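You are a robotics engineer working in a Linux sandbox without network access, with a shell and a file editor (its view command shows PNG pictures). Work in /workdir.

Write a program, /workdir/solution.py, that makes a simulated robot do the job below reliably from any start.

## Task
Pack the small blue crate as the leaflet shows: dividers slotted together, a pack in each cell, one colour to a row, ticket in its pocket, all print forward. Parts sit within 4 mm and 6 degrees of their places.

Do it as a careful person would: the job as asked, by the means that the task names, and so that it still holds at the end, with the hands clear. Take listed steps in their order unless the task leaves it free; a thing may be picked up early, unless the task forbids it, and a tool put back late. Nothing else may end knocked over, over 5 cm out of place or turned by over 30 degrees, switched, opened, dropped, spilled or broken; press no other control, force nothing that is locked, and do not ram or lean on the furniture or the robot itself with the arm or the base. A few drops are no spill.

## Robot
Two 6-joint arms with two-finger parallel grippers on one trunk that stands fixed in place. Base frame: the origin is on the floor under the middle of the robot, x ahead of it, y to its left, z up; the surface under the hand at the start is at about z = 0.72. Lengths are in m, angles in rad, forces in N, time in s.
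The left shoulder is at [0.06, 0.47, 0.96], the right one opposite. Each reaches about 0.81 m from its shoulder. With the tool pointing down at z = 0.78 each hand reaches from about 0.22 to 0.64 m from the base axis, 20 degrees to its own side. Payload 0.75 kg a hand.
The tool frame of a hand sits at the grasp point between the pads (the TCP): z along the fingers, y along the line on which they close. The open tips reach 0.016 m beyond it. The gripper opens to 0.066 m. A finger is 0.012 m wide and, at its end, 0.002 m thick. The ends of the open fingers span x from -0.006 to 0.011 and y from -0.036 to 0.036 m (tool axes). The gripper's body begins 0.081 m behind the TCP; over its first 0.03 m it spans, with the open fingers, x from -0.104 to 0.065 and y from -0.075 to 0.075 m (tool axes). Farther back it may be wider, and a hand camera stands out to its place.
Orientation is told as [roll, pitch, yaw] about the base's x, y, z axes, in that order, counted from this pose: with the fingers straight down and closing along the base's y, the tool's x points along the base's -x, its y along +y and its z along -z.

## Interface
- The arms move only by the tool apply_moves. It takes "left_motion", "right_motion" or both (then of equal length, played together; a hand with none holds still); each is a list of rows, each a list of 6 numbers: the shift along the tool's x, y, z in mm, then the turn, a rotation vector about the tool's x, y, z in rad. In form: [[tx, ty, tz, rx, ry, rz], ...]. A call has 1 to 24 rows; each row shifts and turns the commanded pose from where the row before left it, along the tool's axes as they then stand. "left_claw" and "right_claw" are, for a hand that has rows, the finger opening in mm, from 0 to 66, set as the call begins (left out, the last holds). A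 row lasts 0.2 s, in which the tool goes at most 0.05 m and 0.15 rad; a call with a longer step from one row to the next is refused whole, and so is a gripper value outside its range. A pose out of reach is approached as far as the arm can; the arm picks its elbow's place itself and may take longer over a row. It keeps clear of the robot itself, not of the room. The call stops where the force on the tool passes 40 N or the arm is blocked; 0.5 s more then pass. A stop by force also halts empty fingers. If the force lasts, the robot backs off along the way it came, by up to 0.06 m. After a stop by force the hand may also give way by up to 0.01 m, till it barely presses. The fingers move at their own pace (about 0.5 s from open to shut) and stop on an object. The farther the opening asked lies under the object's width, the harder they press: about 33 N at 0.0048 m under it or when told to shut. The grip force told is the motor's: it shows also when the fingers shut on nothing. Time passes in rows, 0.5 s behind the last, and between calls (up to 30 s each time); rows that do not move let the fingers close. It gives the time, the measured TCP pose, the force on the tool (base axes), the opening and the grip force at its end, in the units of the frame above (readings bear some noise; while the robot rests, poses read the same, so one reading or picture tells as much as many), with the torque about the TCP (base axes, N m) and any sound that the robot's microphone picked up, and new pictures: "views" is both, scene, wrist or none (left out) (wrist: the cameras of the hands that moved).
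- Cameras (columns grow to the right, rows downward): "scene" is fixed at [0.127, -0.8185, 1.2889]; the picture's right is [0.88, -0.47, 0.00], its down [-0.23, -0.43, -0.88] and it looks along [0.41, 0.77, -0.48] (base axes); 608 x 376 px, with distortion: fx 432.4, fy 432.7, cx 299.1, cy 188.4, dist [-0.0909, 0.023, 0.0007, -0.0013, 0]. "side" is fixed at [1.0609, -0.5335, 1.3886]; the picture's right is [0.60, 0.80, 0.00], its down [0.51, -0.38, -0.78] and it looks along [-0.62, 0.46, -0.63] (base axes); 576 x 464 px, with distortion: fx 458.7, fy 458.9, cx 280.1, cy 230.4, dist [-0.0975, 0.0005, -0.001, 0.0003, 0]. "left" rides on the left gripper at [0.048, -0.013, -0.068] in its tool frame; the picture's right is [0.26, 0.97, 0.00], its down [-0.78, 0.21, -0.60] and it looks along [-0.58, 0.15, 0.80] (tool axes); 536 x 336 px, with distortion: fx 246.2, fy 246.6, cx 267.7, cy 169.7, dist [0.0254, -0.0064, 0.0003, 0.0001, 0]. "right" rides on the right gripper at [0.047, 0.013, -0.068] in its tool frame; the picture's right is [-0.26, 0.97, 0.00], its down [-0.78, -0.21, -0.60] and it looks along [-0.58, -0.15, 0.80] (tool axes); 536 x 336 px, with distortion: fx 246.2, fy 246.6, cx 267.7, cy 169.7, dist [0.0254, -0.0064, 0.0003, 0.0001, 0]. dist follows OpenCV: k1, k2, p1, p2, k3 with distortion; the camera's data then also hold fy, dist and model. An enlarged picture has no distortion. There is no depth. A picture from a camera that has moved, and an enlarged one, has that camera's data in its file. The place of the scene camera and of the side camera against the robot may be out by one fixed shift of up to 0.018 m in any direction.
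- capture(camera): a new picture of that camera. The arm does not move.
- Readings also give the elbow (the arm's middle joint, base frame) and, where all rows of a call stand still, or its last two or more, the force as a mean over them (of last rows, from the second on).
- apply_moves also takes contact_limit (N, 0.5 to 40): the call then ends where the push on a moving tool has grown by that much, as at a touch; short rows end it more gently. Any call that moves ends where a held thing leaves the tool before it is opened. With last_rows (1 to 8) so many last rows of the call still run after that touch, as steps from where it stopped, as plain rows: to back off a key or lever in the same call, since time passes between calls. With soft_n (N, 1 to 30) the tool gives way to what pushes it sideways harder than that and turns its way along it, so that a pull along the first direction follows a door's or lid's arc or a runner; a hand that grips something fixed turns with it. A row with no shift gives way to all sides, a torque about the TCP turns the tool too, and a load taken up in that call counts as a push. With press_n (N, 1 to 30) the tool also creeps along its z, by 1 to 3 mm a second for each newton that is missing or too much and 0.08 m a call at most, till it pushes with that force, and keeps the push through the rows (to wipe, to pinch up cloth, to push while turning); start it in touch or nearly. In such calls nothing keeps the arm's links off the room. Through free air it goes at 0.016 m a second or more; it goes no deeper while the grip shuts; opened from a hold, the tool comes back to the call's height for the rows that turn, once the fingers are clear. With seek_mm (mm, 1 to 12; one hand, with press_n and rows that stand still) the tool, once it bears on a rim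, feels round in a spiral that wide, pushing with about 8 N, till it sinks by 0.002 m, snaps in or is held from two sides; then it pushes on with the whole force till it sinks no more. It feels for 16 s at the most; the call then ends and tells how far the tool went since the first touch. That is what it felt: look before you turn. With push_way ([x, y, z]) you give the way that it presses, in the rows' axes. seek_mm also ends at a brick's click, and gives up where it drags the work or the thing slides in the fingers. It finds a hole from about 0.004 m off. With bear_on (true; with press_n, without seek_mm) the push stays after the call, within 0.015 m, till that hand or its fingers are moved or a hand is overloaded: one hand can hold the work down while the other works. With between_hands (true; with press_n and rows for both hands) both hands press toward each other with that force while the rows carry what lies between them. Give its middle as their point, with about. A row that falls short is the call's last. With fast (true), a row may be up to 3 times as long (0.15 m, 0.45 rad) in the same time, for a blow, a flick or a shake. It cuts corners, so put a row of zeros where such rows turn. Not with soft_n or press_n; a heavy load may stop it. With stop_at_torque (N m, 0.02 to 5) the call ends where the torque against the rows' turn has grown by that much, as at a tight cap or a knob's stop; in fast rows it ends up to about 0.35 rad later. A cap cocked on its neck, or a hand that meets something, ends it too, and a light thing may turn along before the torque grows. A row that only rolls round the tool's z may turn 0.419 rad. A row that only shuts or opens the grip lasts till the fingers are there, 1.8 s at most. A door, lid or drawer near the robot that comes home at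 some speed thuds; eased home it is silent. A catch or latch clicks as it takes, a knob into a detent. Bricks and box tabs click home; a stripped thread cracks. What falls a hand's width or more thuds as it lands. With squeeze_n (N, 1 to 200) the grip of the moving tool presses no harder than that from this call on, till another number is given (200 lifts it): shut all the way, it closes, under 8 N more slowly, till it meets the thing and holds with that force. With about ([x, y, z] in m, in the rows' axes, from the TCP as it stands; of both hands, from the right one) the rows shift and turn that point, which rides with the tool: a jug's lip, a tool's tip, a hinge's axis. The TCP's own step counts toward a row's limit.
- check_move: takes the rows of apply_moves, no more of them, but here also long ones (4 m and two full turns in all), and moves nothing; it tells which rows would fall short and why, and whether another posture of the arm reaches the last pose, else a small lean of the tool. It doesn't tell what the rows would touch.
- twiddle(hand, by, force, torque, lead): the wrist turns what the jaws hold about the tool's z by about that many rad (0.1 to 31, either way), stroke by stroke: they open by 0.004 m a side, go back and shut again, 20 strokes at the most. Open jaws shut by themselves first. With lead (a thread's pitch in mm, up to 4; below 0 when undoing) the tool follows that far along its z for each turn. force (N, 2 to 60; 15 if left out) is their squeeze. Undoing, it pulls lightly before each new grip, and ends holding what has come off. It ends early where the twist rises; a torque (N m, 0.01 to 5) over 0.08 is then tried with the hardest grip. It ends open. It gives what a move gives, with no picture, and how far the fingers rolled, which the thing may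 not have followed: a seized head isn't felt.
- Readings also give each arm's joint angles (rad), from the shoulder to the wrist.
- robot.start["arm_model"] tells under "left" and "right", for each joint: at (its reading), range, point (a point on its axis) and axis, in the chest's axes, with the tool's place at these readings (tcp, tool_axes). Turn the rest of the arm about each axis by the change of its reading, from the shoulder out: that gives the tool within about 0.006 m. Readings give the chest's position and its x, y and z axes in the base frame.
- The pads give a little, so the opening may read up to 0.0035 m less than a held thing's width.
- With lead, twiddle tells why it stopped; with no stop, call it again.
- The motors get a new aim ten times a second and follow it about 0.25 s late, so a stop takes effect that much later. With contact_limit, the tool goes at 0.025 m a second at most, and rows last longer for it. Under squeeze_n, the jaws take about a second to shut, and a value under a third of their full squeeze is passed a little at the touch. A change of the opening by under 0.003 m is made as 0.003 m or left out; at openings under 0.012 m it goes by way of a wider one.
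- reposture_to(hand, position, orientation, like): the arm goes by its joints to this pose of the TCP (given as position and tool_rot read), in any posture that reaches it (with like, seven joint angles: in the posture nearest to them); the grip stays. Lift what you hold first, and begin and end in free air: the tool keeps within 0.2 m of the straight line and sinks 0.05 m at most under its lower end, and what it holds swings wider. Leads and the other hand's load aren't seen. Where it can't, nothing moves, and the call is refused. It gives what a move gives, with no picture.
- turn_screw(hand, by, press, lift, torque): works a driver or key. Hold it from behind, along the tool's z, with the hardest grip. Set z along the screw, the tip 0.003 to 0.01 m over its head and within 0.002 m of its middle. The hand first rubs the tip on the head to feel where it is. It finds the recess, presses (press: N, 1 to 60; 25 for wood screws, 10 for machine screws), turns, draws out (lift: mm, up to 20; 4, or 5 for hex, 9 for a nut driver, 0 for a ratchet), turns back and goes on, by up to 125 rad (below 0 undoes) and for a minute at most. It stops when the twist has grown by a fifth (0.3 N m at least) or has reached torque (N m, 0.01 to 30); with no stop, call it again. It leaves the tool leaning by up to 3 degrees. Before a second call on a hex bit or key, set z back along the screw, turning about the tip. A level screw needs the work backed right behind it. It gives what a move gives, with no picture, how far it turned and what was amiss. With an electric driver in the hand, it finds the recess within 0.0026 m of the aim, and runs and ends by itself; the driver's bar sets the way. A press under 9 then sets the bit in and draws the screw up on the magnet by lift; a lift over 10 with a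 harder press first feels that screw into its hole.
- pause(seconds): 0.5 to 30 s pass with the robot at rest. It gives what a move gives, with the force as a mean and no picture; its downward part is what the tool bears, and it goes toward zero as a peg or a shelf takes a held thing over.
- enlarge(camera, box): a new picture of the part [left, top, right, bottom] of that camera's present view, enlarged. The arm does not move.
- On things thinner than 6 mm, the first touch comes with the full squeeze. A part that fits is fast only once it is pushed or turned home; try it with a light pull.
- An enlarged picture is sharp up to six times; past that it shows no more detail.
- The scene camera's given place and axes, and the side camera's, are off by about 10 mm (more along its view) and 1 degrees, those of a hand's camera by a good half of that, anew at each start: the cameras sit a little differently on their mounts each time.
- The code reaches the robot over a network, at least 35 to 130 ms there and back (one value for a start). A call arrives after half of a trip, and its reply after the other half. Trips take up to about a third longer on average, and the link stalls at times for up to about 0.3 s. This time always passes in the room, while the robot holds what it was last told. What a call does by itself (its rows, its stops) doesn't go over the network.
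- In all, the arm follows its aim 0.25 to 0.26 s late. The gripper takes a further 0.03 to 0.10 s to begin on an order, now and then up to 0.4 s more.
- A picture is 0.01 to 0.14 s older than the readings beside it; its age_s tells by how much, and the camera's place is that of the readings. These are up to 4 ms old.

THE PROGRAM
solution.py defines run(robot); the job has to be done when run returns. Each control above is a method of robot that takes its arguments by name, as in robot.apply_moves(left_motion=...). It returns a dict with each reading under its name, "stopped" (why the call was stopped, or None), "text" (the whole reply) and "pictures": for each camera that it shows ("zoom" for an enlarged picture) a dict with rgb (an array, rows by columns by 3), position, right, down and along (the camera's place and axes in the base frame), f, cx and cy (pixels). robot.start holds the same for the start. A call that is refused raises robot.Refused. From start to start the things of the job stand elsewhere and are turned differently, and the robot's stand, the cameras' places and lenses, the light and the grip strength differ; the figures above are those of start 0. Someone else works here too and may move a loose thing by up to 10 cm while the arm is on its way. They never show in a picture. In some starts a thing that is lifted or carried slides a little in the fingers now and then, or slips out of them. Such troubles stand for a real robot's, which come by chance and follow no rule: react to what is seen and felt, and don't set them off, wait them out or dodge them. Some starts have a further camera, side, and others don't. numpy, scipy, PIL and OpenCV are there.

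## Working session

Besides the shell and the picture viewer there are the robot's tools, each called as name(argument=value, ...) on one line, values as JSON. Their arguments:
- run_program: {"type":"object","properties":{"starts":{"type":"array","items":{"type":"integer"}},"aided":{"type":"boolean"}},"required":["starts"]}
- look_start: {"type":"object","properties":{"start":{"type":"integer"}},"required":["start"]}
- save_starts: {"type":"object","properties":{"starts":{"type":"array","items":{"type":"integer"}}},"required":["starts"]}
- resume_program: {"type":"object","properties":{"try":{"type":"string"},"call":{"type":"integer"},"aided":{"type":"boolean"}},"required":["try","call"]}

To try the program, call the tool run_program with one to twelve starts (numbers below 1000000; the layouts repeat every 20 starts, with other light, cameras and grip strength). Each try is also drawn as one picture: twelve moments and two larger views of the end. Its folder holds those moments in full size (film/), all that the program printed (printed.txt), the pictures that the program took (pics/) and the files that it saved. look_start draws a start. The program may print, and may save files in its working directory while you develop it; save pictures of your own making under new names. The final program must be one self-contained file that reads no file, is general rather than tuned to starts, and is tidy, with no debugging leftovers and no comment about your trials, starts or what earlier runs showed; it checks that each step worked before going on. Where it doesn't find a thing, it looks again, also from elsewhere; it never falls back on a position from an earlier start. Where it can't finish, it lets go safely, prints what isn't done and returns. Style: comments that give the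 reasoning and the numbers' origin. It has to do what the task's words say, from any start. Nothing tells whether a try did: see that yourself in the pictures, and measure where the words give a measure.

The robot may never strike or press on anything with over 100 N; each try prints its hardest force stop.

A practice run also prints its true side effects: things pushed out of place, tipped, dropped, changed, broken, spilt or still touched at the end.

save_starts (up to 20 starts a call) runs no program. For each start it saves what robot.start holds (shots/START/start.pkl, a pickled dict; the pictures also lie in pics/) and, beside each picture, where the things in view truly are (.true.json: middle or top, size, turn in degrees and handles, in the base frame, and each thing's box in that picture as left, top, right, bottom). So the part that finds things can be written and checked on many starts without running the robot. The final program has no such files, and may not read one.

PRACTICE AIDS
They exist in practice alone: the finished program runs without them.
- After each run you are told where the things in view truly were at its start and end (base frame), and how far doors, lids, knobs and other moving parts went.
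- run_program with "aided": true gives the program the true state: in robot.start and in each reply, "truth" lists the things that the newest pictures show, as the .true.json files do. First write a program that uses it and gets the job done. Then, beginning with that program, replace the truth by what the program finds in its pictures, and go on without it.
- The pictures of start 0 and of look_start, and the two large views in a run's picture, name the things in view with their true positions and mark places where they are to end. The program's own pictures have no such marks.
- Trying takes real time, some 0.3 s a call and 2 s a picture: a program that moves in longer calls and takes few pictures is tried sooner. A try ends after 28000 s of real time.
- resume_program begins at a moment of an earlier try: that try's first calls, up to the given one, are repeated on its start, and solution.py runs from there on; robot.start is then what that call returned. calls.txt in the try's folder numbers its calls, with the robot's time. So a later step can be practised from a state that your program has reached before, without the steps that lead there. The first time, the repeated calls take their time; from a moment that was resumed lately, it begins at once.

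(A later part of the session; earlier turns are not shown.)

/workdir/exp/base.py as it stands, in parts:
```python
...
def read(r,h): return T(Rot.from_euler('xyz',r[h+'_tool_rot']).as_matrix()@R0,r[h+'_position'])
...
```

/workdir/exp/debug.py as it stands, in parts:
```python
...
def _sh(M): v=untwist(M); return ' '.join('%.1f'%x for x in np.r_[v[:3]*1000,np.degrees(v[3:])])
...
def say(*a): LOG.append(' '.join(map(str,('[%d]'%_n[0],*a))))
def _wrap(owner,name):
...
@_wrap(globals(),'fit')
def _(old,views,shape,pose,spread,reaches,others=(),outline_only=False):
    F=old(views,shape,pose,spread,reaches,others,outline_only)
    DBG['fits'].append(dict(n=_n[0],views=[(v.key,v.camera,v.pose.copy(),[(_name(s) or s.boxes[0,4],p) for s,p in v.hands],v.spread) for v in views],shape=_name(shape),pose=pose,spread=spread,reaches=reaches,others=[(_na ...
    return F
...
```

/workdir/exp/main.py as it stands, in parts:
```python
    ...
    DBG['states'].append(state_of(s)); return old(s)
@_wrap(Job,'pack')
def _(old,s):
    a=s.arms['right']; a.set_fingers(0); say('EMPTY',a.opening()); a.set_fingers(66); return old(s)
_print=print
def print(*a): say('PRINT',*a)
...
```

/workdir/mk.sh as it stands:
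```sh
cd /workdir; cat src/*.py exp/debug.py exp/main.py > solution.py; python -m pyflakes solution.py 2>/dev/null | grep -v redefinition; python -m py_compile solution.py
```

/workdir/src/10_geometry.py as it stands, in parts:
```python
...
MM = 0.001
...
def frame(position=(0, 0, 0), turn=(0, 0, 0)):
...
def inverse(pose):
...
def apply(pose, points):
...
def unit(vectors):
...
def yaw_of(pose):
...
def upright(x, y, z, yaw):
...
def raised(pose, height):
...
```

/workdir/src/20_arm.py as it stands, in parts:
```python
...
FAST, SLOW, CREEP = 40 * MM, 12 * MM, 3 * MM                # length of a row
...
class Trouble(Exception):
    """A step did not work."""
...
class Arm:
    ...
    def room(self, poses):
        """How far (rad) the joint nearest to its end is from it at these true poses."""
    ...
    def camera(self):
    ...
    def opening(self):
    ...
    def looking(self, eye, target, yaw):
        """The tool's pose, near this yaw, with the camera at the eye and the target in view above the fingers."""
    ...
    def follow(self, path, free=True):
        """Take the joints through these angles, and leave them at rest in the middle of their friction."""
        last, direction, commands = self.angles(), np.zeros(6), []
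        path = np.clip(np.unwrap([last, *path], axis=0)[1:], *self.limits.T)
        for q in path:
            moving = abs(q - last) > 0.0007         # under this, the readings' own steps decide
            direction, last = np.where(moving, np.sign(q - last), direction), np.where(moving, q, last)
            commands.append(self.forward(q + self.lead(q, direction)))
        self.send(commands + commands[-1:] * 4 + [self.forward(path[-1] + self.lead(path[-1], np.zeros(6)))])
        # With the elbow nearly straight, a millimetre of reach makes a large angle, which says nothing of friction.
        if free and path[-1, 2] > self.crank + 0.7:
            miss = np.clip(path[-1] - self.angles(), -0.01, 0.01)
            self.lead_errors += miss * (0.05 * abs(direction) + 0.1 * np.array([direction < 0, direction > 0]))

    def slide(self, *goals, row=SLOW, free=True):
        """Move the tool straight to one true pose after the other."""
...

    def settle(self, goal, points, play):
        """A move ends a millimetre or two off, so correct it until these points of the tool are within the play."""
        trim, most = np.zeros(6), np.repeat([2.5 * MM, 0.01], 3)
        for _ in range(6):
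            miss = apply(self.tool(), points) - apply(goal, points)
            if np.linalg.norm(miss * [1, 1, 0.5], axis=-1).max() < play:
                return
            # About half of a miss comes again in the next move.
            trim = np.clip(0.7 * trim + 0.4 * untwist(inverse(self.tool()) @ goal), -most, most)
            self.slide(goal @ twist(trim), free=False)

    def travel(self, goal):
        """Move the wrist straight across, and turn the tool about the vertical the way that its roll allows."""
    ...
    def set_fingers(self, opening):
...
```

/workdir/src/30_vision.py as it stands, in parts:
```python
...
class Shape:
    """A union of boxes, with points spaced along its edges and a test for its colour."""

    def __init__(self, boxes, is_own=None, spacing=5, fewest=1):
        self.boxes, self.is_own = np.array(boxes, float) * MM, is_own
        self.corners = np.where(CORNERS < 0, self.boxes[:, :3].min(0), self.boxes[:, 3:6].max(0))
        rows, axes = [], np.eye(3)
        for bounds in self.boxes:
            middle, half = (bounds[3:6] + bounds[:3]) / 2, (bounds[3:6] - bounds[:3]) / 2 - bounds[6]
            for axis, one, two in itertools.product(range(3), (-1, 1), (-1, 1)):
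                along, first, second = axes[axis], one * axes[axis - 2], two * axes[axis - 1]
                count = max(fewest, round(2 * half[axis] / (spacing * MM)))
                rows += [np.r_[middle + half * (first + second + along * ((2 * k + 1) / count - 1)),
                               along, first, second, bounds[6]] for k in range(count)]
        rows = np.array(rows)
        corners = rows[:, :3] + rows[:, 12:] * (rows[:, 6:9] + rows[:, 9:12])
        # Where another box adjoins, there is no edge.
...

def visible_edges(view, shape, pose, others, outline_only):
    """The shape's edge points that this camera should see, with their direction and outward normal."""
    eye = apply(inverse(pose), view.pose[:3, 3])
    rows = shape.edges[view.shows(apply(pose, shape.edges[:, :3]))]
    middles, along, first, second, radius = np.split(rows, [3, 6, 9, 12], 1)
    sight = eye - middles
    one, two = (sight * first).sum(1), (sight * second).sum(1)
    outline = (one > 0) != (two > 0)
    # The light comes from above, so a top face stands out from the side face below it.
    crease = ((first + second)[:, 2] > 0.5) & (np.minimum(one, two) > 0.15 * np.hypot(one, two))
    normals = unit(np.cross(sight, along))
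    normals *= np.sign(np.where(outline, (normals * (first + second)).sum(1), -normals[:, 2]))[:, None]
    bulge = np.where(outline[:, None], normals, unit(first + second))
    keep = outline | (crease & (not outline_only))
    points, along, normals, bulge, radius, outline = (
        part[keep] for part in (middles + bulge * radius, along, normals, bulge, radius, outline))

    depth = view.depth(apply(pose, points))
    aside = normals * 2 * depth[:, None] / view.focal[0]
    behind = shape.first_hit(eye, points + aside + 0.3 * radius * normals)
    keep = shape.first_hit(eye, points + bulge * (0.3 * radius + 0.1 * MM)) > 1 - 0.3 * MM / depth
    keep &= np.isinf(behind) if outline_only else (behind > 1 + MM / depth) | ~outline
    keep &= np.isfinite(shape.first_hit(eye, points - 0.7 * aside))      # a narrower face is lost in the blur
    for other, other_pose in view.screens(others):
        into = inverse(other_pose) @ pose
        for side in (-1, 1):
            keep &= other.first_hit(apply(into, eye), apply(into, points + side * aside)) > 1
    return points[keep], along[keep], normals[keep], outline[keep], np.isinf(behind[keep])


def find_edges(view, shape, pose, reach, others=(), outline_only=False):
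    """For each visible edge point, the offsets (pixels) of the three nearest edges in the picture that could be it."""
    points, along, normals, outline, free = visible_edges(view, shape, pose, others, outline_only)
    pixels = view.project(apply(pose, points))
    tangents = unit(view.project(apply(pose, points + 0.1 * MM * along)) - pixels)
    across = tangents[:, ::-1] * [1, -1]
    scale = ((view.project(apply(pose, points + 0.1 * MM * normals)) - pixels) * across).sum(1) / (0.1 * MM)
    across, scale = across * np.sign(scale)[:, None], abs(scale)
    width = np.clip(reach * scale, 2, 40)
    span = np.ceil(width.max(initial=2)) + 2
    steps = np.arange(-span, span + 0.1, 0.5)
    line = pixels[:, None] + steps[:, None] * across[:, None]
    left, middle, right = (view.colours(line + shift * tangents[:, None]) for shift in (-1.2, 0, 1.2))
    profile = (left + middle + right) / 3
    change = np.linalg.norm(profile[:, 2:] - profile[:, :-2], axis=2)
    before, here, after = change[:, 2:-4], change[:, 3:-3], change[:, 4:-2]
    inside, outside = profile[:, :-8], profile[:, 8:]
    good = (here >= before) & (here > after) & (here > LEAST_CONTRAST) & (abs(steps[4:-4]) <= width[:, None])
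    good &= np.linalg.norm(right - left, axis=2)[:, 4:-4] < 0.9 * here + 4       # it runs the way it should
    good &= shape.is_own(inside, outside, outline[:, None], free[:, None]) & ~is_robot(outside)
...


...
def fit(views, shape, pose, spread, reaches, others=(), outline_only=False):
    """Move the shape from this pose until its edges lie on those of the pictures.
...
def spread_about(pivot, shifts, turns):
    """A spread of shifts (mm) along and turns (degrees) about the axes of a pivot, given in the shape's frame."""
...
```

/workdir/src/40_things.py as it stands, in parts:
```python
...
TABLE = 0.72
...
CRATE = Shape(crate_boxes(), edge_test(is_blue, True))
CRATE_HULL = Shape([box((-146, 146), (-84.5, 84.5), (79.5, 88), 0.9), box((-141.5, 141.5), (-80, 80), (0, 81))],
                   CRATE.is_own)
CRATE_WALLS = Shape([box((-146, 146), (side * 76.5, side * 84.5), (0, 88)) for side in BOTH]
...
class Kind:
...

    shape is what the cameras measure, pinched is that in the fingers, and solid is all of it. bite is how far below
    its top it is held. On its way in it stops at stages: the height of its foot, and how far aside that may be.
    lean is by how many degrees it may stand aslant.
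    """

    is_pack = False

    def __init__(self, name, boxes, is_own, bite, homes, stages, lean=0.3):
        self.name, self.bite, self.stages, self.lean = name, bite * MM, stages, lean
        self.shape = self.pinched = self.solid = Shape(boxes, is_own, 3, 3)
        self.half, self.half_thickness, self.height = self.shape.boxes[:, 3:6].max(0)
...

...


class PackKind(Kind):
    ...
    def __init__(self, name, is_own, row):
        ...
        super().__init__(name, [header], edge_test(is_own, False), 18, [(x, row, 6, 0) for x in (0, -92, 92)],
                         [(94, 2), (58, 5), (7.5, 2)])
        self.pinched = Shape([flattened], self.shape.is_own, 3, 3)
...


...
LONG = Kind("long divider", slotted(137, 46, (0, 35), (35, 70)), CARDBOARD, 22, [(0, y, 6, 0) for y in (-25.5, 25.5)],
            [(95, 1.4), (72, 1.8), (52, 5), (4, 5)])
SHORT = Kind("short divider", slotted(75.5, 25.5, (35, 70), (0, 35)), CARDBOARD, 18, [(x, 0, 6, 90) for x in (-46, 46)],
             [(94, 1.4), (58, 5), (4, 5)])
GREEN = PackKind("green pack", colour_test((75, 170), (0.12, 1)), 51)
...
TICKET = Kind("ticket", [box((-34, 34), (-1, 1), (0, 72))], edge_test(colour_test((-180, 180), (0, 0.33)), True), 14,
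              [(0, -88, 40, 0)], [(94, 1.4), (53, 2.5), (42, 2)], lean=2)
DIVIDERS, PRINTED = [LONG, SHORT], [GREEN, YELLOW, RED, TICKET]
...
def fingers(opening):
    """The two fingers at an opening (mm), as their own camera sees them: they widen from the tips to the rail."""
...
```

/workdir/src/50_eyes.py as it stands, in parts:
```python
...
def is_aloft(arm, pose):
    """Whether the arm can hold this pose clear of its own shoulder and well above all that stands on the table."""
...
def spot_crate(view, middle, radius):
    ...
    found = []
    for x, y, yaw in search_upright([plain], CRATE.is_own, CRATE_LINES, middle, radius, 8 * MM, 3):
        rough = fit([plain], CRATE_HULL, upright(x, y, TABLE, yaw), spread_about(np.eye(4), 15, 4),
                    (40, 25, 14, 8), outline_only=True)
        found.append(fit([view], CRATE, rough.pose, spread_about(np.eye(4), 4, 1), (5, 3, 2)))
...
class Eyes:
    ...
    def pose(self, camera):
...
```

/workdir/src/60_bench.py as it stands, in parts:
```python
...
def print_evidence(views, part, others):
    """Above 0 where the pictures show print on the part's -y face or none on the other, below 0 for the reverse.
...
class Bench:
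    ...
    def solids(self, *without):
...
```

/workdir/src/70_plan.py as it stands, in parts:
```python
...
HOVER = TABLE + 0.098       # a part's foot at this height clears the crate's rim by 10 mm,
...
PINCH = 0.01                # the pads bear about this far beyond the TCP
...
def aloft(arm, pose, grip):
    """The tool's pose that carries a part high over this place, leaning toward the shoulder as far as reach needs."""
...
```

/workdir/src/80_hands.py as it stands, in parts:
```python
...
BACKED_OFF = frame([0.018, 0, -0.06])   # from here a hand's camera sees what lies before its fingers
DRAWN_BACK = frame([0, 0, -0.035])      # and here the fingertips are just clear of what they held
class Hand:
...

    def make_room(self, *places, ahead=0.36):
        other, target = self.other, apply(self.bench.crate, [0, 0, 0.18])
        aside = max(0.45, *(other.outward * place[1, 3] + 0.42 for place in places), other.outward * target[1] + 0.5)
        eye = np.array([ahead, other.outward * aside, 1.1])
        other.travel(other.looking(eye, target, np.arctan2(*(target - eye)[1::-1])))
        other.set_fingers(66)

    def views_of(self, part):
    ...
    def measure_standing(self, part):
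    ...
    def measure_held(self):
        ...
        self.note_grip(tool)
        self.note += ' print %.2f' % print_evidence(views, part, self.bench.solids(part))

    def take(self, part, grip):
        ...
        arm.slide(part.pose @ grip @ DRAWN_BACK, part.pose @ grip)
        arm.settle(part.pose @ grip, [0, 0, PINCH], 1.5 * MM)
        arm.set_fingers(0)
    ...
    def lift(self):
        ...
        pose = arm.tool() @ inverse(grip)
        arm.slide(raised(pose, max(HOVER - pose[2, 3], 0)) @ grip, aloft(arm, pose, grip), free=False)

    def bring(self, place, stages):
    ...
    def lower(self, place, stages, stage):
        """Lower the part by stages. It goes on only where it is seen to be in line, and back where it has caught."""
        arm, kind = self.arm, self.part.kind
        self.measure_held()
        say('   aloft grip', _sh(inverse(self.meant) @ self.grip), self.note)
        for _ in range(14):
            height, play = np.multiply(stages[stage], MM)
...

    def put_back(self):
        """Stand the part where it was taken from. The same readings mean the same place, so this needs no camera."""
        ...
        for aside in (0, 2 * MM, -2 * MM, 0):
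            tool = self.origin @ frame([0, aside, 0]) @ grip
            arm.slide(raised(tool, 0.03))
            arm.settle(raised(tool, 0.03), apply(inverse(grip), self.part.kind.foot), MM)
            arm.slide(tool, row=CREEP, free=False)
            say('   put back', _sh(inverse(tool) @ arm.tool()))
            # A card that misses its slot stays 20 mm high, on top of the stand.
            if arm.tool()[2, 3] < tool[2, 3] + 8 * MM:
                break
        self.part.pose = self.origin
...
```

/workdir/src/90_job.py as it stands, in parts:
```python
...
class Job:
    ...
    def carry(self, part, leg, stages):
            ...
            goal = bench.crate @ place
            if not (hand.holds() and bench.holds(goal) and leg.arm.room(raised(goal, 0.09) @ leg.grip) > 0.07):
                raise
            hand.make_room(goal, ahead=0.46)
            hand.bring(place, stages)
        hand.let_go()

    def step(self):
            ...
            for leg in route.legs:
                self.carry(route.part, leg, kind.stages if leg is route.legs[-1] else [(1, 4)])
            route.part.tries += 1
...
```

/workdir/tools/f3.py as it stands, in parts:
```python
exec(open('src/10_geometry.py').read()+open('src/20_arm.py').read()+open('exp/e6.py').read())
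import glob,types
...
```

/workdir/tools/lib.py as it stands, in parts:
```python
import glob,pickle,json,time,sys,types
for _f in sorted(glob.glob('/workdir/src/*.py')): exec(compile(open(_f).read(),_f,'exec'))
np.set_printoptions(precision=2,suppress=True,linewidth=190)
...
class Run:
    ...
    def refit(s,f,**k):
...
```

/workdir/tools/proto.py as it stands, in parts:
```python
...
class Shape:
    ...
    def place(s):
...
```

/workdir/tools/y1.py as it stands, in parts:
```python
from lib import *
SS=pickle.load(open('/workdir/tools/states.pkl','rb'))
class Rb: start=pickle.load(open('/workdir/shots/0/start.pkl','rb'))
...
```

```bash
cd /workdir && cat tools/ed.py && cat > /tmp/e1.py <<'EOF'
import sys; sys.path.insert(0,'/workdir/tools')
from ed import *
def rep(f,a,b,n=1):
    p='/workdir/'+f; s=open(p).read(); assert s.count(a)>=1,(f,a); assert n==0 or s.count(a)==n,(f,a,s.count(a)); open(p,'w').write(s.replace(a,b))
# arm
rep('src/20_arm.py','''        path = np.clip(np.unwrap([last, *path], axis=0)[1:], *self.limits.T)
''','''        path = np.unwrap([last, *path], axis=0)[1:]
        # Where the elbow can't straighten enough, shoulder and wrist make up for it: the arm then just falls short.
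        path += np.maximum(self.limits[2, 0] - path[:, 2:3], 0) * [0, -0.5, 1, 0, -0.5, 0]
        path = np.clip(path, *self.limits.T)
''')
rep('src/20_arm.py','''    def settle(self, goal, points, play):
        """A move ends a millimetre or two off, so correct it until these points of the tool are within the play."""
        trim, most = np.zeros(6), np.repeat([2.5 * MM, 0.01], 3)
        for _ in range(6):
            miss = apply(self.tool(), points) - apply(goal, points)
            if np.linalg.norm(miss * [1, 1, 0.5], axis=-1).max() < play:
                return
''','''    def settle(self, pose, grip, points, play):
        """A move ends a millimetre or two off, so correct it until these points of a held thing are within the play."""
        goal, trim, most = pose @ grip, np.zeros(6), np.repeat([2.5 * MM, 0.01], 3)
        for _ in range(6):
            if (abs(apply(inverse(pose) @ self.tool() @ inverse(grip), points) - points) < play).all():
                return
''')
# vision: outline_only becomes a property of the shape
f='src/30_vision.py'
rep(f,'''    """A union of boxes, with points spaced along its edges and a test for its colour."""

    def __init__(self, boxes, is_own=None, spacing=5, fewest=1):
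        self.boxes, self.is_own = np.array(boxes, float) * MM, is_own
''','''    """A union of boxes, with points spaced along its edges and a test for its colour.

    The light comes from above, so as a rule a top face stands out from the side face below it, along a crease.
    """

    def __init__(self, boxes, is_own=None, spacing=5, fewest=1, creased=True):
        self.boxes, self.is_own, self.creased = np.array(boxes, float) * MM, is_own, creased
''')
rep(f,'def visible_edges(view, shape, pose, others, outline_only):','def visible_edges(view, shape, pose, others):')
rep(f,'''    # The light comes from above, so a top face stands out from the side face below it.
''','')
rep(f,'(crease & (not outline_only))','(crease & shape.creased)')
rep(f,'np.isinf(behind) if outline_only else (behind > 1 + MM / depth) | ~outline','(behind > 1 + MM / depth) | ~outline if shape.creased else np.isinf(behind)')
rep(f,'others=(), outline_only=False)','others=())',2)
rep(f,'others, outline_only)','others)',2)
rep('src/50_eyes.py','''        rough = fit([plain], CRATE_HULL, upright(x, y, TABLE, yaw), spread_about(np.eye(4), 15, 4),
                    (40, 25, 14, 8), outline_only=True)''','''        rough = fit([plain], CRATE_HULL, upright(x, y, TABLE, yaw), spread_about(np.eye(4), 15, 4), (40, 25, 14, 8))''')
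f='src/40_things.py'
rep(f,'''                   CRATE.is_own)''','''                   CRATE.is_own, creased=False)''')
rep(f,'''    its top it is held. On its way in it stops at stages: the height of its foot, and how far aside that may be.
    lean is by how many degrees it may stand aslant.
''','''    its top it is held, and lean by how many degrees it may stand aslant.

    On its way in it stops at stages: the height of its foot, and how far out that may be along, across and upward.
    They lie just above and just below the ledges on which it could catch (the rim at 88 mm, the dividers at 76, the
    grooves at 66, the pocket at 71 and 62), so that a catch is too light to turn it in the fingers.
''')
rep(f,'stages, lean=0.3):','stages, lean=0.3, creased=True):')
rep(f,'Shape(boxes, is_own, 3, 3)','Shape(boxes, is_own, 3, 3, creased)')
rep(f,'[(94, 2), (58, 5), (7.5, 2)]','[(93, 2.5, 2, 4), (62, 5, 5, 5), (9.5, 1.8, 1.8, 2.5)]')
rep(f,'[(95, 1.4), (72, 1.8), (52, 5), (4, 5)]','[(94, 1.2, 3, 4), (82, 3, 3, 3.5), (71, 4, 1.2, 3), (60, 4, 2, 3.5), (48, 5, 5, 5), (4, 16, 5, 5)]')
rep(f,'[(94, 1.4), (58, 5), (4, 5)]','[(94, 1.2, 2, 4), (82, 2, 1.3, 3.5), (70, 3, 1.3, 3.5), (56, 5, 5, 5), (4, 16, 5, 5)]')
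rep(f,'''              [(0, -88, 40, 0)], [(94, 1.4), (53, 2.5), (42, 2)], lean=2)''','''              [(0, -87.7, 40, 0)], [(94, 2.5, 1.5, 4), (77, 1.6, 2, 4), (66, 3, 1.2, 3), (55, 3, 3, 4), (42, 2, 2, 2.5)],
              lean=2, creased=False)''')
f='src/80_hands.py'
rep(f,'''    def make_room(self, *places, ahead=0.36):
        other, target = self.other, apply(self.bench.crate, [0, 0, 0.18])
        aside = max(0.45, *(other.outward * place[1, 3] + 0.42 for place in places), other.outward * target[1] + 0.5)
        eye = np.array([ahead, other.outward * aside, 1.1])
        other.travel(other.looking(eye, target, np.arctan2(*(target - eye)[1::-1])))
        other.set_fingers(66)
''','''    def make_room(self, start, goal, elsewhere=False):
        """Send the other hand off to its side, to where it sees a sheet at the goal least edge-on."""
        other, target, merits, poses = self.other, apply(self.bench.crate, [0, 0, 0.18]), [], []
        aside = max(0.45, *(other.outward * np.array([start[1, 3], goal[1, 3], target[1]]) + [0.42, 0.42, 0.5]))
        for ahead in (0.36, 0.42, 0.3, 0.48, 0.54):
            eye = np.array([ahead, other.outward * aside, 1.1])
            poses.append(other.looking(eye, target, np.arctan2(*(target - eye)[1::-1])))
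            merits.append(2 * is_aloft(other, poses[-1]) + min(abs(unit(eye - goal[:3, 3]) @ goal[:3, 1]), 0.4)
                          + (elsewhere and abs(ahead - other.camera()[0, 3]) > 0.09))
        other.travel(poses[np.argmax(merits)])
        other.set_fingers(66)
''')
rep(f,'''        arm.settle(part.pose @ grip, [0, 0, PINCH], 1.5 * MM)''','''        arm.settle(part.pose, grip, apply(grip, [0, 0, PINCH]), np.array([2, 1.2, 2.5]) * MM)''')
rep(f,'''        arm.slide(raised(pose, max(HOVER - pose[2, 3], 0)) @ grip, aloft(arm, pose, grip), free=False)
''','''        clear = raised(pose, max(HOVER - apply(pose, self.part.kind.foot)[:, 2].min(), 0))
        arm.slide(clear @ grip, aloft(arm, upright(*pose[:3, 3], yaw_of(pose)), grip), free=False)
''')
s=open('/workdir/'+f).read()
a=s.index("        for _ in range(14):"); b=s.index("    def put_back")
s=s[:a]+'''        for _ in range(len(stages) + 12):
            height, play = np.split(np.multiply(stages[stage], MM), [1])
            goal, grip = raised(place, height[0] - place[2, 3]), inverse(self.part.pose) @ arm.tool()
            tool = bench.crate @ goal @ grip
            if arm.room(tool) < -0.05:
                raise Trouble(f"a {kind.name} has slid so that its place is out of reach")
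            arm.slide(raised(tool, max(arm.tool()[2, 3] - tool[2, 3] - 0.02, 0)), tool,
                      row=CREEP if stage else SLOW, free=stage == 0)
            arm.settle(bench.crate @ goal, grip, kind.foot, 0.8 * play)
            self.measure_held()
            miss = apply(inverse(bench.crate @ goal) @ self.part.pose, kind.foot) - kind.foot
            say('   stage', stage, _sh(inverse(self.bench.crate @ goal) @ self.part.pose), '| grip', _sh(inverse(self.meant) @ self.grip), self.note, 'room %.2f' % arm.room(tool))
            if miss[:, 2].max() > play[2] + MM:
                stage = max(stage - 1, 0)
            elif (miss < play).all() and (-miss < play)[:, :2].all():
                if stage == len(stages) - 1:
                    return
                stage += 1
        raise Trouble(f"a {kind.name} does not go in")

    def let_go(self, place):
        """Release the part, which sinks the last millimetres to its place, and see how it stands."""
        arm, part = self.arm, self.part
        arm.set_fingers(24 if part.kind.is_pack else 14)
        self.part, part.pose = None, raised(part.pose, TABLE + place[2, 3] - part.pose[2, 3])
        arm.slide(arm.tool() @ DRAWN_BACK, arm.tool() @ BACKED_OFF)
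        arm.set_fingers(26)
        self.measure_standing(part)
        arm.slide(aloft(arm, part.pose, self.meant), row=FAST, free=False)

'''+s[b:]
open('/workdir/'+f,'w').write(s)
rep(f,"        arm, kind = self.arm, self.part.kind\n        self.measure_held()","        arm, bench, kind = self.arm, self.bench, self.part.kind\n        self.measure_held()")
rep(f,'''            tool = self.origin @ frame([0, aside, 0]) @ grip
            arm.slide(raised(tool, 0.03))
            arm.settle(raised(tool, 0.03), apply(inverse(grip), self.part.kind.foot), MM)
            arm.slide(tool, row=CREEP, free=False)
            say('   put back', _sh(inverse(tool) @ arm.tool()))
            # A card that misses its slot stays 20 mm high, on top of the stand.
            if arm.tool()[2, 3] < tool[2, 3] + 8 * MM:
''','''            pose = self.origin @ frame([0, aside, 0])
            arm.slide(raised(pose, 0.03) @ grip)
            arm.settle(raised(pose, 0.03), grip, self.part.kind.foot, np.array([3, 1, 4]) * MM)
            arm.slide(pose @ grip, row=CREEP, free=False)
            say('   put back', _sh(inverse(pose @ grip) @ arm.tool()))
            # A card that misses its slot stays 20 mm high, on top of the stand.
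            if (arm.tool() @ inverse(grip))[2, 3] < pose[2, 3] + 8 * MM:
''')
rep(f,"        self.note += ' print %.2f' % print_evidence(views, part, self.bench.solids(part))\n","")
f='src/90_job.py'
rep(f,"raised(goal, 0.09) @ leg.grip) > 0.07","raised(goal, 0.09) @ hand.grip) > 0.05")
rep(f,"hand.make_room(goal, ahead=0.46)","hand.make_room(part.pose, goal, elsewhere=True)")
rep(f,"hand.let_go()","hand.let_go(place)")
rep(f,"else [(1, 4)])","else [(2, 4, 4, 3)])")
f='exp/debug.py'
rep(f,"others=(),outline_only=False):\n    F=old(views,shape,pose,spread,reaches,others,outline_only)","others=()):\n    F=old(views,shape,pose,spread,reaches,others)")
rep(f,"outline_only=outline_only,","")
f='exp/main.py'
rep(f,'''@_wrap(Job,'pack')
def _(old,s):
    a=s.arms['right']; a.set_fingers(0); say('EMPTY',a.opening()); a.set_fingers(66); return old(s)
''','')
EOF
python3 /tmp/e1.py && sh mk.sh && python3 -c "import solution" && grep -n outline_only -r tools/*.py exp/*.py src/*.py; cat tools/show.py tools/lib.py; df -h /workdir | tail -1; du -sh runs
```

```text
def sub(f,*pairs):
    f=f if '/' in f else __import__('glob').glob(f'/workdir/src/{f}*')[0]; s=open(f).read()
    for a,b in zip(pairs[::2],pairs[1::2]):
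        assert s.count(a)==1,(s.count(a),a); s=s.replace(a,b)
    open(f,'w').write(s)
def between(f,a,b,new):
    f=f if '/' in f else __import__('glob').glob(f'/workdir/src/{f}*')[0]; s=open(f).read()
    assert s.count(a)==1,(s.count(a),a); i=s.index(a); j=s.index(b,i+1) if b else len(s)
    open(f,'w').write(s[:i]+new+s[j:])
tools/lib.py:46:        a=dict(shape=eval(f['shape']),pose=f['pose'],spread=f['spread'],reaches=f['reaches'],others=[(eval(n),p) for n,p in f['others'] if n],outline_only=f['outline_only']); a.update(k)
tools/t1.py:6:        F=fit([view],CRATE_HULL,P,spread_about(I4,[8,8,12],[3,3,3]),[25,14,8],outline_only=True)
from lib import *
# show.py run n [shape-substring] [crop px]
R=Run(sys.argv[1]); ims=[]; crop=int(sys.argv[4]) if len(sys.argv)>4 else 0; want=sys.argv[3] if len(sys.argv)>3 else '.'
for n in map(int,sys.argv[2].split(',')):
    f=[f for f in R.fits if f['n']==n and want in f['shape']]; f=f[0] if want=='CRATE' else f[-1]
    views,F=R.refit(f); print(n,f['shape'],'%.2f/%d'%(F.share,F.count),sh(inverse(f['pose'])@F.pose))
    for v in views:
        k=np.array([u is v for u in F.edges.view],bool); txt='%d %s %d/%d'%(n,v.camera,F.matched[k].sum(),k.sum())
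        if crop:
            s=400/crop; im=draw(v,[F],s); c=v.project(apply(F.pose,eval(f['shape']).edges[:,:3])).clip(0,v.size).mean(0)*s
            im=np.pad(im,((200,200),(200,200),(0,0)))[int(c[1])+40:int(c[1])+360,int(c[0]):int(c[0])+400].copy(); cv2.putText(im,txt,(3,14),0,.5,(0,255,255),1); ims.append(im)
        else: ims.append(draw(v,[F],1.3,txt))
grid(ims,len(views) if crop else min(2,len(ims)))
import glob,pickle,json,time,sys,types
for _f in sorted(glob.glob('/workdir/src/*.py')): exec(compile(open(_f).read(),_f,'exec'))
np.set_printoptions(precision=2,suppress=True,linewidth=190)
I4=np.eye(4)
def sh(M): v=untwist(M); return np.round(np.r_[v[:3]*1000,np.degrees(v[3:])],2)
def told(p):
    U,_,V=np.linalg.svd(np.column_stack([p['right'],p['down'],p['along']])); return frame(p['position'],U@V)
def loadpic(f):
    p=json.load(open(f[:-4]+'.json')); p['rgb']=cv2.imread(f)[...,::-1].copy(); return p
def draw(view,fits,s=1.5,txt=''):
    im=cv2.resize(view.rgb.astype(np.uint8),None,fx=s,fy=s,interpolation=cv2.INTER_CUBIC)
    for F in fits:
        if F is None: continue
        k=np.array([v is view for v in F.edges.view],bool)
        for p,e in zip(view.project(apply(F.pose,F.edges.points[k])),F.matched[k]): cv2.circle(im,tuple(np.round(((p+.5)*s-.5)*8).astype(int)),8,(0,255,0) if e else (255,0,255),-1,cv2.LINE_AA,3)
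    cv2.putText(im,txt,(3,14),0,.5,(0,255,255),1)
    return im
def grid(ims,cols,f='/workdir/v/a.png'):
    h=max(i.shape[0] for i in ims); w=max(i.shape[1] for i in ims)
    P=[np.pad(i,((0,h-i.shape[0]),(0,w-i.shape[1]),(0,0))) for i in ims]
    while len(P)%cols: P.append(np.zeros_like(P[0]))
    cv2.imwrite(f,np.vstack([np.hstack(P[i:i+cols]) for i in range(0,len(P),cols)])[...,::-1])
def true_things(s):
    th={}
    for f in glob.glob(f'/workdir/shots/{s%20}/pics/*.true.json'):
        for t in json.load(open(f))['things']: th[(t['name'],tuple(t['centre']))]=t
    return list(th.values())
def true_pose(t):
    return frame([*t['centre'][:2],t['foot_top_z'][0]],[0,0,t['yaw']*DEG])@frame([0,.0045*(t['name']=='small crate'),0])
class Run:
    def __init__(s,name):
        s.dir=sorted(glob.glob(f'/workdir/runs/*{name}'))[-1]; s.start=int(s.dir.split('start')[1]); s.D=pickle.load(open(s.dir+'/dbg.pkl','rb')); s.calls=s.D['calls']; s.fits=s.D['fits']
    def pic(s,key):
        if key[0]==0: return loadpic(f'{s.dir}/pics/000_{key[1]}.png')
        fs=sorted((int(f.split('/')[-1].split('_')[0]),f) for f in glob.glob(s.dir+'/pics/*.png')); fs=[f for n,f in fs if n]
        f=fs[list(s.D['views']).index(key)]; assert key[1] in f.split('/')[-1]; return loadpic(f)
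    def opening(s,n,h): return [c[3][h+'_grip_width'] for c in s.calls[:n] if h+'_grip_width' in c[3]][-1]
    def view(s,key,cam=None,pose=None,hands=(),spread=None):
        c,p0,tools=s.D['views'][key]; v=View(c,s.pic(key),p0); v.key=key
        for h,t in tools.items(): v.add_hand(fingers(round(s.opening(key[0],h)/MM)) if h==c else HAND,t)
        if pose is not None: v.pose=pose
        if spread is not None: v.spread=spread
        return v
    def refit(s,f,**k):
        views=[s.view(*v) for v in f['views']]
        a=dict(shape=eval(f['shape']),pose=f['pose'],spread=f['spread'],reaches=f['reaches'],others=[(eval(n),p) for n,p in f['others'] if n],outline_only=f['outline_only']); a.update(k)
        return views,fit(views,**a)
class Replay:
    Refused=KeyError
    def __init__(s,R):
        s.R=R; s.i=0
        s.start=dict(R.D.get('start') or pickle.load(open(f'/workdir/shots/{R.start%20}/start.pkl','rb')))
        if 'start' in R.D: s.start['pictures']={c:R.pic((0,c)) for c in R.D['cams']}
    def nxt(s,name):
        C=s.R.calls
        if name=='apply_moves':
            if s.i<len(C) and C[s.i][1]==name: s.i+=1
            return dict(C[s.i-1][3],stopped=None)
        while C[s.i][1]=='apply_moves': s.i+=1
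        n,nm,k,r=C[s.i]; s.i+=1; c='zoom' if nm=='enlarge' else k['camera']
        return dict(r,pictures={c:s.R.pic((n,c))})
    def __getattr__(s,name): return lambda **k:s.nxt(name)
NM={'long divider':LONG,'short divider':SHORT,'garlic pack':GREEN,'salted pack':YELLOW,'chilli pack':RED,'order ticket':TICKET}
def truth_in(R,C):
    TT=true_things(R.start); T=true_pose([t for t in TT if t['name']=='small crate'][0])
    return [(NM[t['name']],C@inverse(T)@true_pose(t)) for t in TT if t['name'] in NM]
/dev/vda        252G  3.4G   78G   5% /
1.9G	runs
```

```bash
cd /workdir/tools && sed -i "s/,outline_only=f\['outline_only'\])/)/" lib.py && cat > x6.py <<'EOF'
from lib import *
for nm in sys.argv[1:]:
    R=Run(nm); out=[]
    for f in R.fits:
        if f['shape'] and 'TICKET' in f['shape'] and (f['n']>150 or f['share']>.45):
            v,F=R.refit(f); out.append('%d %.2f/%d>%.2f %.2f/%d d%.1f'%(f['n'],f['share'],f['count'],F.share,F.least_share,F.count,1000*abs(apply(inverse(f['out'])@F.pose,TICKET.foot)-TICKET.foot).max()))
    print(nm,' | '.join(out))
EOF
python3 x6.py 014_start120 014_start124 014_start131 014_start123; rm -rf /workdir/runs/00[0-9]_* /workdir/runs/01[0-2]_*; du -sh /workdir/runs
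```

```text
014_start120 72 0.79/160>0.80 0.66/141 d0.9 | 713 0.53/32>0.91 0.60/32 d0.1 | 713 0.37/20>0.65 0.06/20 d0.0 | 713 0.31/22>0.46 0.03/21 d0.6 | 713 0.38/18>0.61 0.08/17 d0.0 | 713 0.26/19>0.41 0.02/19 d0.0 | 713 0.36/16>0.62 0.16/16 d0.0 | 713 0.23/16>0.35 0.02/16 d0.0 | 727 0.77/83>0.77 0.35/79 d0.3 | 737 0.71/67>0.78 0.55/61 d0.1 | 743 0.81/17>0.65 0.07/11 d0.5 | 751 0.65/36>0.68 0.13/19 d1.1 | 751 0.36/8>0.00 0.01/0 d0.1 | 751 0.30/13>0.00 0.01/0 d0.2 | 751 0.19/3>0.00 0.01/0 d0.1 | 751 0.27/14>0.00 0.01/0 d0.2 | 751 0.00/0>0.00 0.02/0 d0.0 | 751 0.75/6>0.00 0.02/0 d0.1 | 751 0.62/34>0.72 0.03/18 d1.0 | 751 0.57/31>0.85 0.08/11 d1.2 | 751 0.67/34>0.62 0.02/18 d0.8 | 751 0.19/3>0.00 0.00/0 d0.2 | 751 0.65/32>0.06 0.02/1 d8.2 | 751 0.00/0>0.00 0.00/0 d0.0 | 751 0.75/6>0.00 0.00/0 d0.3 | 751 0.61/34>0.72 0.01/18 d1.0 | 751 0.62/34>0.66 0.00/19 d0.5 | 751 0.65/34>0.66 0.01/19 d0.7 | 751 0.45/23>0.85 0.02/11 d0.7 | 751 0.64/34>0.62 0.01/18 d0.8 | 751 0.00/0>0.00 0.00/0 d0.0 | 751 0.75/6>0.00 0.00/0 d0.4 | 758 0.51/52>0.71 0.15/24 d1.7 | 773 0.82/191>0.75 0.43/92 d0.2
014_start124 74 0.67/66>0.59 0.44/53 d0.3 | 74 0.50/7>0.18 0.08/8 d0.3 | 74 0.60/28>0.64 0.23/28 d0.0 | 74 0.47/22>0.50 0.11/22 d0.0 | 74 0.53/25>0.57 0.19/25 d0.0 | 74 0.53/25>0.57 0.18/25 d0.0 | 74 0.60/30>0.64 0.40/30 d0.0 | 74 0.63/31>0.67 0.17/31 d0.0 | 74 0.65/31>0.69 0.17/31 d0.0 | 74 0.59/29>0.63 0.16/29 d0.0 | 74 0.63/31>0.67 0.17/31 d0.0 | 74 0.57/29>0.60 0.26/29 d0.0 | 92 0.70/166>0.68 0.52/138 d0.6 | 1032 0.36/16>0.24 0.07/10 d0.1 | 1032 0.30/13>0.32 0.06/13 d0.0 | 1032 0.14/6>0.14 0.03/6 d0.0 | 1032 0.26/12>0.28 0.08/12 d0.0 | 1032 0.15/6>0.15 0.02/6 d0.0 | 1032 0.17/8>0.19 0.08/8 d0.0 | 1032 0.17/5>0.17 0.05/5 d0.0 | 1064 0.25/29>0.28 0.17/31 d0.2 | 1064 0.05/3>0.07 0.02/3 d0.0 | 1064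 0.22/10>0.17 0.02/5 d2.6 | 1064 0.49/23>0.52 0.04/23 d0.0 | 1064 0.50/23>0.53 0.04/23 d0.0 | 1064 0.47/23>0.50 0.04/23 d0.0 | 1064 0.47/23>0.50 0.03/23 d0.0 | 1064 0.47/23>0.50 0.05/23 d0.0 | 1064 0.49/23>0.52 0.03/23 d0.0 | 1064 0.49/23>0.52 0.06/23 d0.0 | 1064 0.48/23>0.50 0.02/23 d0.0 | 1064 0.48/23>0.50 0.02/23 d0.0 | 1064 0.48/23>0.50 0.02/23 d0.0 | 1064 0.48/23>0.50 0.02/23 d0.0 | 1064 0.48/23>0.50 0.02/23 d0.0 | 1064 0.48/23>0.50 0.02/23 d0.0 | 1064 0.48/23>0.50 0.02/23 d0.0 | 1064 0.05/3>0.00 0.00/0 d2.8 | 1064 0.50/23>0.50 0.02/23 d0.0 | 1064 0.50/23>0.50 0.02/23 d0.0 | 1064 0.50/23>0.50 0.02/23 d0.0 | 1064 0.50/23>0.50 0.02/23 d0.0 | 1064 0.50/23>0.50 0.02/23 d0.0 | 1064 0.54/22>0.54 0.03/22 d0.0 | 1064 0.50/23>0.50 0.02/23 d0.0 | 1064 0.48/23>0.50 0.01/23 d0.0 | 1064 0.48/23>0.50 0.01/23 d0.0 | 1064 0.48/23>0.50 0.01/23 d0.0 | 1064 0.48/23>0.50 0.01/23 d0.0 | 1064 0.48/23>0.50 0.01/23 d0.0 | 1064 0.48/23>0.50 0.01/23 d0.0 | 1064 0.48/23>0.50 0.01/23 d0.0 | 1064 0.47/23>0.50 0.07/23 d0.0 | 1064 0.47/23>0.50 0.07/23 d0.0 | 1064 0.48/23>0.51 0.08/23 d0.0 | 1064 0.48/23>0.51 0.07/23 d0.0 | 1064 0.48/23>0.51 0.08/23 d0.0 | 1064 0.47/23>0.50 0.06/23 d0.0 | 1064 0.51/24>0.55 0.15/24 d0.0 | 1064 0.61/20>0.61 0.09/20 d0.0 | 1064 0.64/23>0.64 0.09/23 d0.0 | 1064 0.58/18>0.58 0.08/18 d0.0 | 1064 0.61/27>0.66 0.14/27 d0.0 | 1064 0.54/15>0.54 0.08/15 d0.0 | 1064 0.59/29>0.63 0.15/29 d0.0 | 1064 0.50/13>0.50 0.08/13 d0.0 | 1064 0.47/23>0.47 0.01/23 d0.0 | 1064 0.47/23>0.47 0.01/23 d0.0 | 1064 0.47/23>0.47 0.01/23 d0.0 | 1064 0.49/24>0.49 0.17/24 d0.0 | 1064 0.50/23>0.50 0.02/23 d0.0 | 1064 0.49/24>0.49 0.17/24 d0.0 | 1064 0.50/23>0.50 0.02/23 d0.0 | 1064 0.36/13>0.36 0.02/13 d0.0 | 1064 0.49/22>0.49 0.02/22 d0.0 | 1064 0.50/23>0.50 0.02/23 d0.0 | 1064 0.45/19>0.45 0.02/19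 d0.0 | 1064 0.47/23>0.50 0.02/23 d0.0 | 1064 0.42/17>0.42 0.02/17 d0.0 | 1064 0.48/23>0.51 0.02/23 d0.0 | 1064 0.48/23>0.50 0.03/23 d0.0 | 1064 0.49/23>0.51 0.03/23 d0.0 | 1064 0.48/23>0.50 0.03/23 d0.0 | 1064 0.45/21>0.47 0.03/21 d0.0 | 1064 0.48/23>0.50 0.03/23 d0.0 | 1064 0.40/19>0.41 0.02/19 d0.0 | 1064 0.48/23>0.50 0.04/23 d0.0 | 1064 0.63/31>0.67 0.16/31 d0.0 | 1064 0.63/31>0.67 0.14/31 d0.0 | 1064 0.61/30>0.65 0.14/30 d0.0 | 1064 0.59/29>0.63 0.14/29 d0.0 | 1064 0.65/32>0.70 0.14/32 d0.0 | 1064 0.57/28>0.61 0.14/28 d0.0 | 1064 0.65/30>0.70 0.14/30 d0.0 | 1082 0.47/130>0.41 0.25/100 d0.6 | 1082 0.22/16>0.35 0.15/21 d2.5 | 1082 0.12/15>0.09 0.02/9 d2.8 | 1082 0.47/42>0.26 0.02/20 d8.9 | 1082 0.49/43>0.49 0.01/43 d0.0 | 1082 0.40/32>0.40 0.01/32 d0.0 | 1082 0.51/46>0.51 0.01/46 d0.0 | 1082 0.42/35>0.42 0.01/35 d0.0 | 1082 0.51/46>0.51 0.01/46 d0.0 | 1082 0.48/47>0.47 0.08/46 d0.0 | 1082 0.53/44>0.51 0.03/33 d0.2 | 1082 0.47/37>0.48 0.02/31 d0.2 | 1082 0.50/45>0.50 0.02/35 d0.2 | 1082 0.37/28>0.42 0.02/25 d0.1 | 1082 0.47/47>0.43 0.02/35 d0.2 | 1082 0.42/32>0.43 0.02/27 d0.3 | 1082 0.47/46>0.45 0.02/35 d0.1 | 1082 0.50/46>0.50 0.01/46 d0.0 | 1082 0.50/46>0.51 0.01/46 d0.0 | 1082 0.51/46>0.51 0.01/46 d0.0 | 1082 0.49/44>0.50 0.01/44 d0.0 | 1082 0.51/46>0.51 0.01/46 d0.0 | 1082 0.43/35>0.44 0.02/35 d0.0 | 1082 0.51/46>0.51 0.01/46 d0.0 | 1082 0.46/43>0.48 0.05/36 d0.4 | 1082 0.48/47>0.47 0.04/37 d0.3 | 1082 0.49/48>0.51 0.03/44 d0.1 | 1082 0.45/46>0.43 0.03/33 d0.2 | 1082 0.50/47>0.53 0.05/45 d0.1 | 1082 0.44/46>0.46 0.02/37 d0.3 | 1082 0.47/44>0.49 0.04/43 d0.1 | 1082 0.47/43>0.52 0.02/43 d0.1 | 1082 0.49/43>0.54 0.02/43 d0.1 | 1082 0.46/46>0.50 0.01/46 d0.0 | 1082 0.48/41>0.53 0.02/41 d0.1 | 1082 0.45/44>0.48 0.01/44 d0.0 | 1082 0.47/39>0.52 0.02/39 d0.1 | 1082 0.43/42>0.45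 0.01/41 d0.0 | 1082 0.39/33>0.52 0.04/23 d9.8 | 1082 0.44/39>0.44 0.01/39 d0.0 | 1082 0.47/43>0.47 0.01/43 d0.0 | 1082 0.46/42>0.46 0.01/42 d0.0 | 1082 0.42/37>0.43 0.01/37 d0.0 | 1082 0.44/41>0.44 0.01/41 d0.0 | 1082 0.42/37>0.44 0.01/37 d0.0 | 1082 0.46/43>0.47 0.06/37 d2.1 | 1082 0.49/47>0.53 0.06/47 d0.0 | 1082 0.49/45>0.53 0.07/45 d0.0 | 1082 0.44/37>0.47 0.05/37 d0.0 | 1082 0.44/39>0.47 0.05/39 d0.0 | 1082 0.47/41>0.49 0.04/40 d0.0 | 1082 0.49/43>0.52 0.08/43 d0.0 | 1082 0.17/10>0.00 0.00/0 d1.7 | 1082 0.09/17>0.11 0.01/16 d0.4 | 1100 0.55/219>0.57 0.30/204 d0.3 | 1100 0.22/40>0.18 0.11/35 d2.3 | 1100 0.13/11>0.17 0.01/11 d0.1 | 1100 0.29/22>0.46 0.01/59 d11.1 | 1100 0.44/34>0.48 0.01/46 d4.1 | 1100 0.48/46>0.48 0.01/46 d0.0 | 1100 0.48/46>0.48 0.01/46 d0.0 | 1100 0.48/46>0.48 0.01/46 d0.0 | 1100 0.44/41>0.40 0.01/50 d0.6 | 1100 0.48/46>0.48 0.01/46 d0.0 | 1100 0.46/43>0.47 0.01/43 d0.0 | 1100 0.50/46>0.50 0.01/46 d0.0 | 1100 0.48/46>0.48 0.01/46 d0.0 | 1100 0.50/46>0.50 0.01/46 d0.0 | 1100 0.46/44>0.46 0.01/44 d0.0 | 1100 0.48/46>0.48 0.01/46 d0.0 | 1100 0.43/41>0.42 0.01/40 d0.4 | 1100 0.48/46>0.48 0.01/46 d0.0 | 1100 0.39/51>0.39 0.01/50 d0.2 | 1100 0.44/57>0.45 0.01/57 d0.0 | 1100 0.43/56>0.43 0.01/56 d0.0 | 1100 0.39/50>0.40 0.01/50 d0.0 | 1100 0.42/54>0.47 0.12/62 d0.5 | 1100 0.42/54>0.40 0.01/51 d3.4 | 1100 0.44/57>0.46 0.11/62 d1.1 | 1100 0.43/37>0.44 0.01/37 d0.0 | 1100 0.34/40>0.36 0.01/40 d0.0 | 1100 0.47/44>0.48 0.01/44 d0.0 | 1100 0.36/43>0.39 0.01/47 d0.7 | 1100 0.47/44>0.48 0.01/44 d0.0 | 1100 0.38/50>0.40 0.01/50 d0.0 | 1100 0.47/44>0.48 0.01/44 d0.0 | 1100 0.46/87>0.47 0.01/87 d0.0 | 1100 0.48/91>0.49 0.01/91 d0.0 | 1100 0.47/90>0.49 0.01/90 d0.0 | 1100 0.48/91>0.49 0.01/91 d0.0 | 1100 0.48/91>0.49 0.01/91 d0.0 | 1100 0.48/92>0.50 0.01/92 d0.0 | 1100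 0.47/89>0.48 0.01/89 d0.0 | 1100 0.46/66>0.47 0.01/66 d0.0 | 1100 0.47/90>0.48 0.01/90 d0.0 | 1100 0.46/88>0.47 0.01/88 d0.0 | 1100 0.47/90>0.48 0.01/90 d0.0 | 1100 0.44/84>0.45 0.01/84 d0.0 | 1100 0.48/91>0.49 0.01/91 d0.0 | 1100 0.44/83>0.44 0.01/83 d0.0 | 1100 0.20/12>0.00 0.00/0 d2.6 | 1100 0.12/30>0.12 0.01/31 d0.3 | 1100 0.00/0>0.00 0.01/0 d0.0 | 1100 0.16/12>0.14 0.01/12 d0.5 | 1105 0.47/21>0.45 0.26/19 d0.2 | 1119 0.68/80>0.72 0.59/79 d0.2 | 1130 0.89/100>0.90 0.63/95 d0.1 | 1141 0.94/102>0.96 0.76/96 d0.1 | 1152 0.91/103>0.91 0.55/96 d0.6 | 1158 0.92/47>1.00 1.00/41 d0.1 | 1158 0.92/46>1.00 1.00/41 d1.0 | 1158 0.88/22>1.00 1.00/17 d2.4 | 1158 0.90/46>0.98 0.94/40 d0.9 | 1158 0.88/21>0.94 0.91/17 d3.8 | 1158 0.83/29>0.88 0.73/23 d0.3 | 1158 1.00/17>1.00 1.00/17 d0.0 | 1158 0.86/31>0.88 0.76/23 d1.5 | 1158 0.92/46>1.00 1.00/41 d1.1 | 1158 0.92/47>0.98 0.93/41 d1.0 | 1158 0.90/47>0.98 0.94/41 d1.1 | 1158 0.90/46>0.93 0.72/39 d0.9 | 1158 0.62/29>0.62 0.00/23 d1.0 | 1158 0.81/17>0.94 0.87/17 d0.0 | 1158 0.86/30>0.89 0.58/24 d1.4 | 1168 0.93/38>0.97 0.93/32 d0.4 | 1168 0.90/37>1.00 1.00/32 d1.3 | 1168 0.90/36>0.85 0.31/28 d1.5 | 1168 0.87/34>0.97 0.91/30 d1.2 | 1168 0.86/19>0.92 0.90/12 d3.6 | 1168 0.81/26>0.87 0.74/20 d0.3 | 1168 1.00/13>1.00 1.00/13 d0.0 | 1168 0.37/17>0.36 0.13/10 d0.7 | 1168 0.90/37>1.00 1.00/33 d1.6 | 1168 0.88/36>1.00 1.00/33 d1.4 | 1168 0.88/37>0.97 0.93/33 d1.5 | 1168 0.86/18>1.00 1.00/12 d2.6 | 1168 0.56/24>0.58 0.00/19 d1.2 | 1168 0.84/16>1.00 1.00/13 d2.8 | 1168 0.76/25>0.79 0.54/19 d1.1 | 1175 0.75/76>0.86 0.17/70 d0.8 | 1175 0.60/61>0.71 0.15/56 d0.0 | 1175 0.73/73>0.79 0.09/66 d0.0 | 1175 0.51/51>0.59 0.14/44 d0.0 | 1175 0.66/59>0.68 0.05/52 d0.2 | 1175 0.43/42>0.49 0.15/35 d0.1 | 1175 0.52/45>0.53 0.07/38 d0.0 | 1181 0.71/79>0.88 0.47/76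 d0.4 | 1191 0.89/31>1.00 1.00/27 d0.2 | 1191 0.39/14>1.00 1.00/10 d0.0 | 1191 0.80/24>0.82 0.10/18 d0.4 | 1191 0.91/10>1.00 1.00/10 d0.0 | 1191 0.68/23>0.54 0.52/13 d0.6 | 1191 0.00/0>0.00 0.09/0 d0.0 | 1191 0.50/18>0.50 0.49/11 d0.3 | 1191 0.91/32>1.00 1.00/27 d1.6 | 1198 0.90/37>0.97 0.95/34 d0.2 | 1198 0.93/38>1.00 1.00/33 d0.6 | 1198 0.52/23>1.00 1.00/13 d2.9 | 1198 0.90/38>0.94 0.92/33 d0.3 | 1198 0.87/13>0.92 0.90/12 d0.2 | 1198 0.87/27>0.91 0.75/20 d0.5 | 1198 0.00/0>0.00 0.04/0 d0.0 | 1198 0.37/16>0.36 0.14/10 d0.2 | 1198 0.93/37>1.00 1.00/33 d0.5 | 1198 0.88/38>0.91 0.59/31 d0.5 | 1198 0.90/38>0.97 0.93/34 d0.4 | 1198 0.86/19>0.92 0.86/12 d3.8 | 1198 0.88/38>0.92 0.86/33 d0.3 | 1198 0.80/12>0.92 0.86/12 d0.0 | 1198 0.78/25>0.87 0.58/20 d0.2 | 1205 0.78/84>0.90 0.49/70 d0.2 | 1205 0.71/75>0.81 0.11/62 d0.2 | 1205 0.75/71>0.78 0.10/54 d0.2 | 1205 0.53/68>0.58 0.10/59 d0.2 | 1205 0.57/58>0.51 0.05/39 d0.3 | 1205 0.47/52>0.50 0.10/42 d0.2 | 1205 0.56/51>0.53 0.08/35 d0.2 | 1220 0.86/270>0.88 0.82/178 d0.7
014_start131 73 0.82/130>0.79 0.49/108 d0.4 | 629 0.65/47>0.91 0.61/42 d0.4 | 637 0.26/32>0.28 0.03/31 d0.1 | 637 0.42/43>0.47 0.26/40 d1.7 | 637 0.31/37>0.35 0.03/37 d1.0 | 637 0.41/39>0.41 0.16/33 d0.7 | 637 0.30/36>0.29 0.03/31 d0.4 | 637 0.35/35>0.38 0.08/33 d4.5 | 637 0.14/17>0.27 0.00/9 d0.2 | 637 0.67/18>0.90 0.78/18 d0.0 | 637 0.35/41>0.36 0.06/36 d1.0 | 637 0.34/40>0.37 0.03/39 d1.0 | 637 0.41/42>0.37 0.07/37 d2.8 | 637 0.34/40>0.37 0.04/39 d0.2 | 637 0.38/40>0.46 0.13/37 d1.7 | 637 0.29/35>0.35 0.04/37 d0.8 | 637 0.37/41>0.40 0.07/38 d0.2 | 646 0.59/57>0.64 0.43/49 d0.3 | 650 0.51/37>0.47 0.20/15 d0.8 | 650 0.51/37>0.43 0.02/15 d1.0 | 650 0.49/36>0.43 0.01/15 d1.0 | 654 0.52/34>0.43 0.14/13 d0.7 | 654 0.53/34>0.41 0.02/12 d1.1 | 654 0.50/32>0.41 0.01/12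 d1.4 | 654 0.52/33>0.44 0.01/7 d0.8 | 654 0.48/30>0.43 0.01/12 d0.9 | 654 0.28/19>0.33 0.01/5 d6.9 | 654 0.48/30>0.41 0.01/12 d1.2 | 654 0.25/9>0.33 0.00/6 d14.6 | 654 0.50/29>0.33 0.02/4 d3.4 | 660 0.53/86>0.45 0.08/34 d2.8 | 674 0.75/117>0.65 0.16/53 d0.3 | 734 0.70/101>0.58 0.14/43 d0.5
014_start123 75 0.84/162>0.84 0.59/142 d0.1
1.1G	/workdir/runs
```

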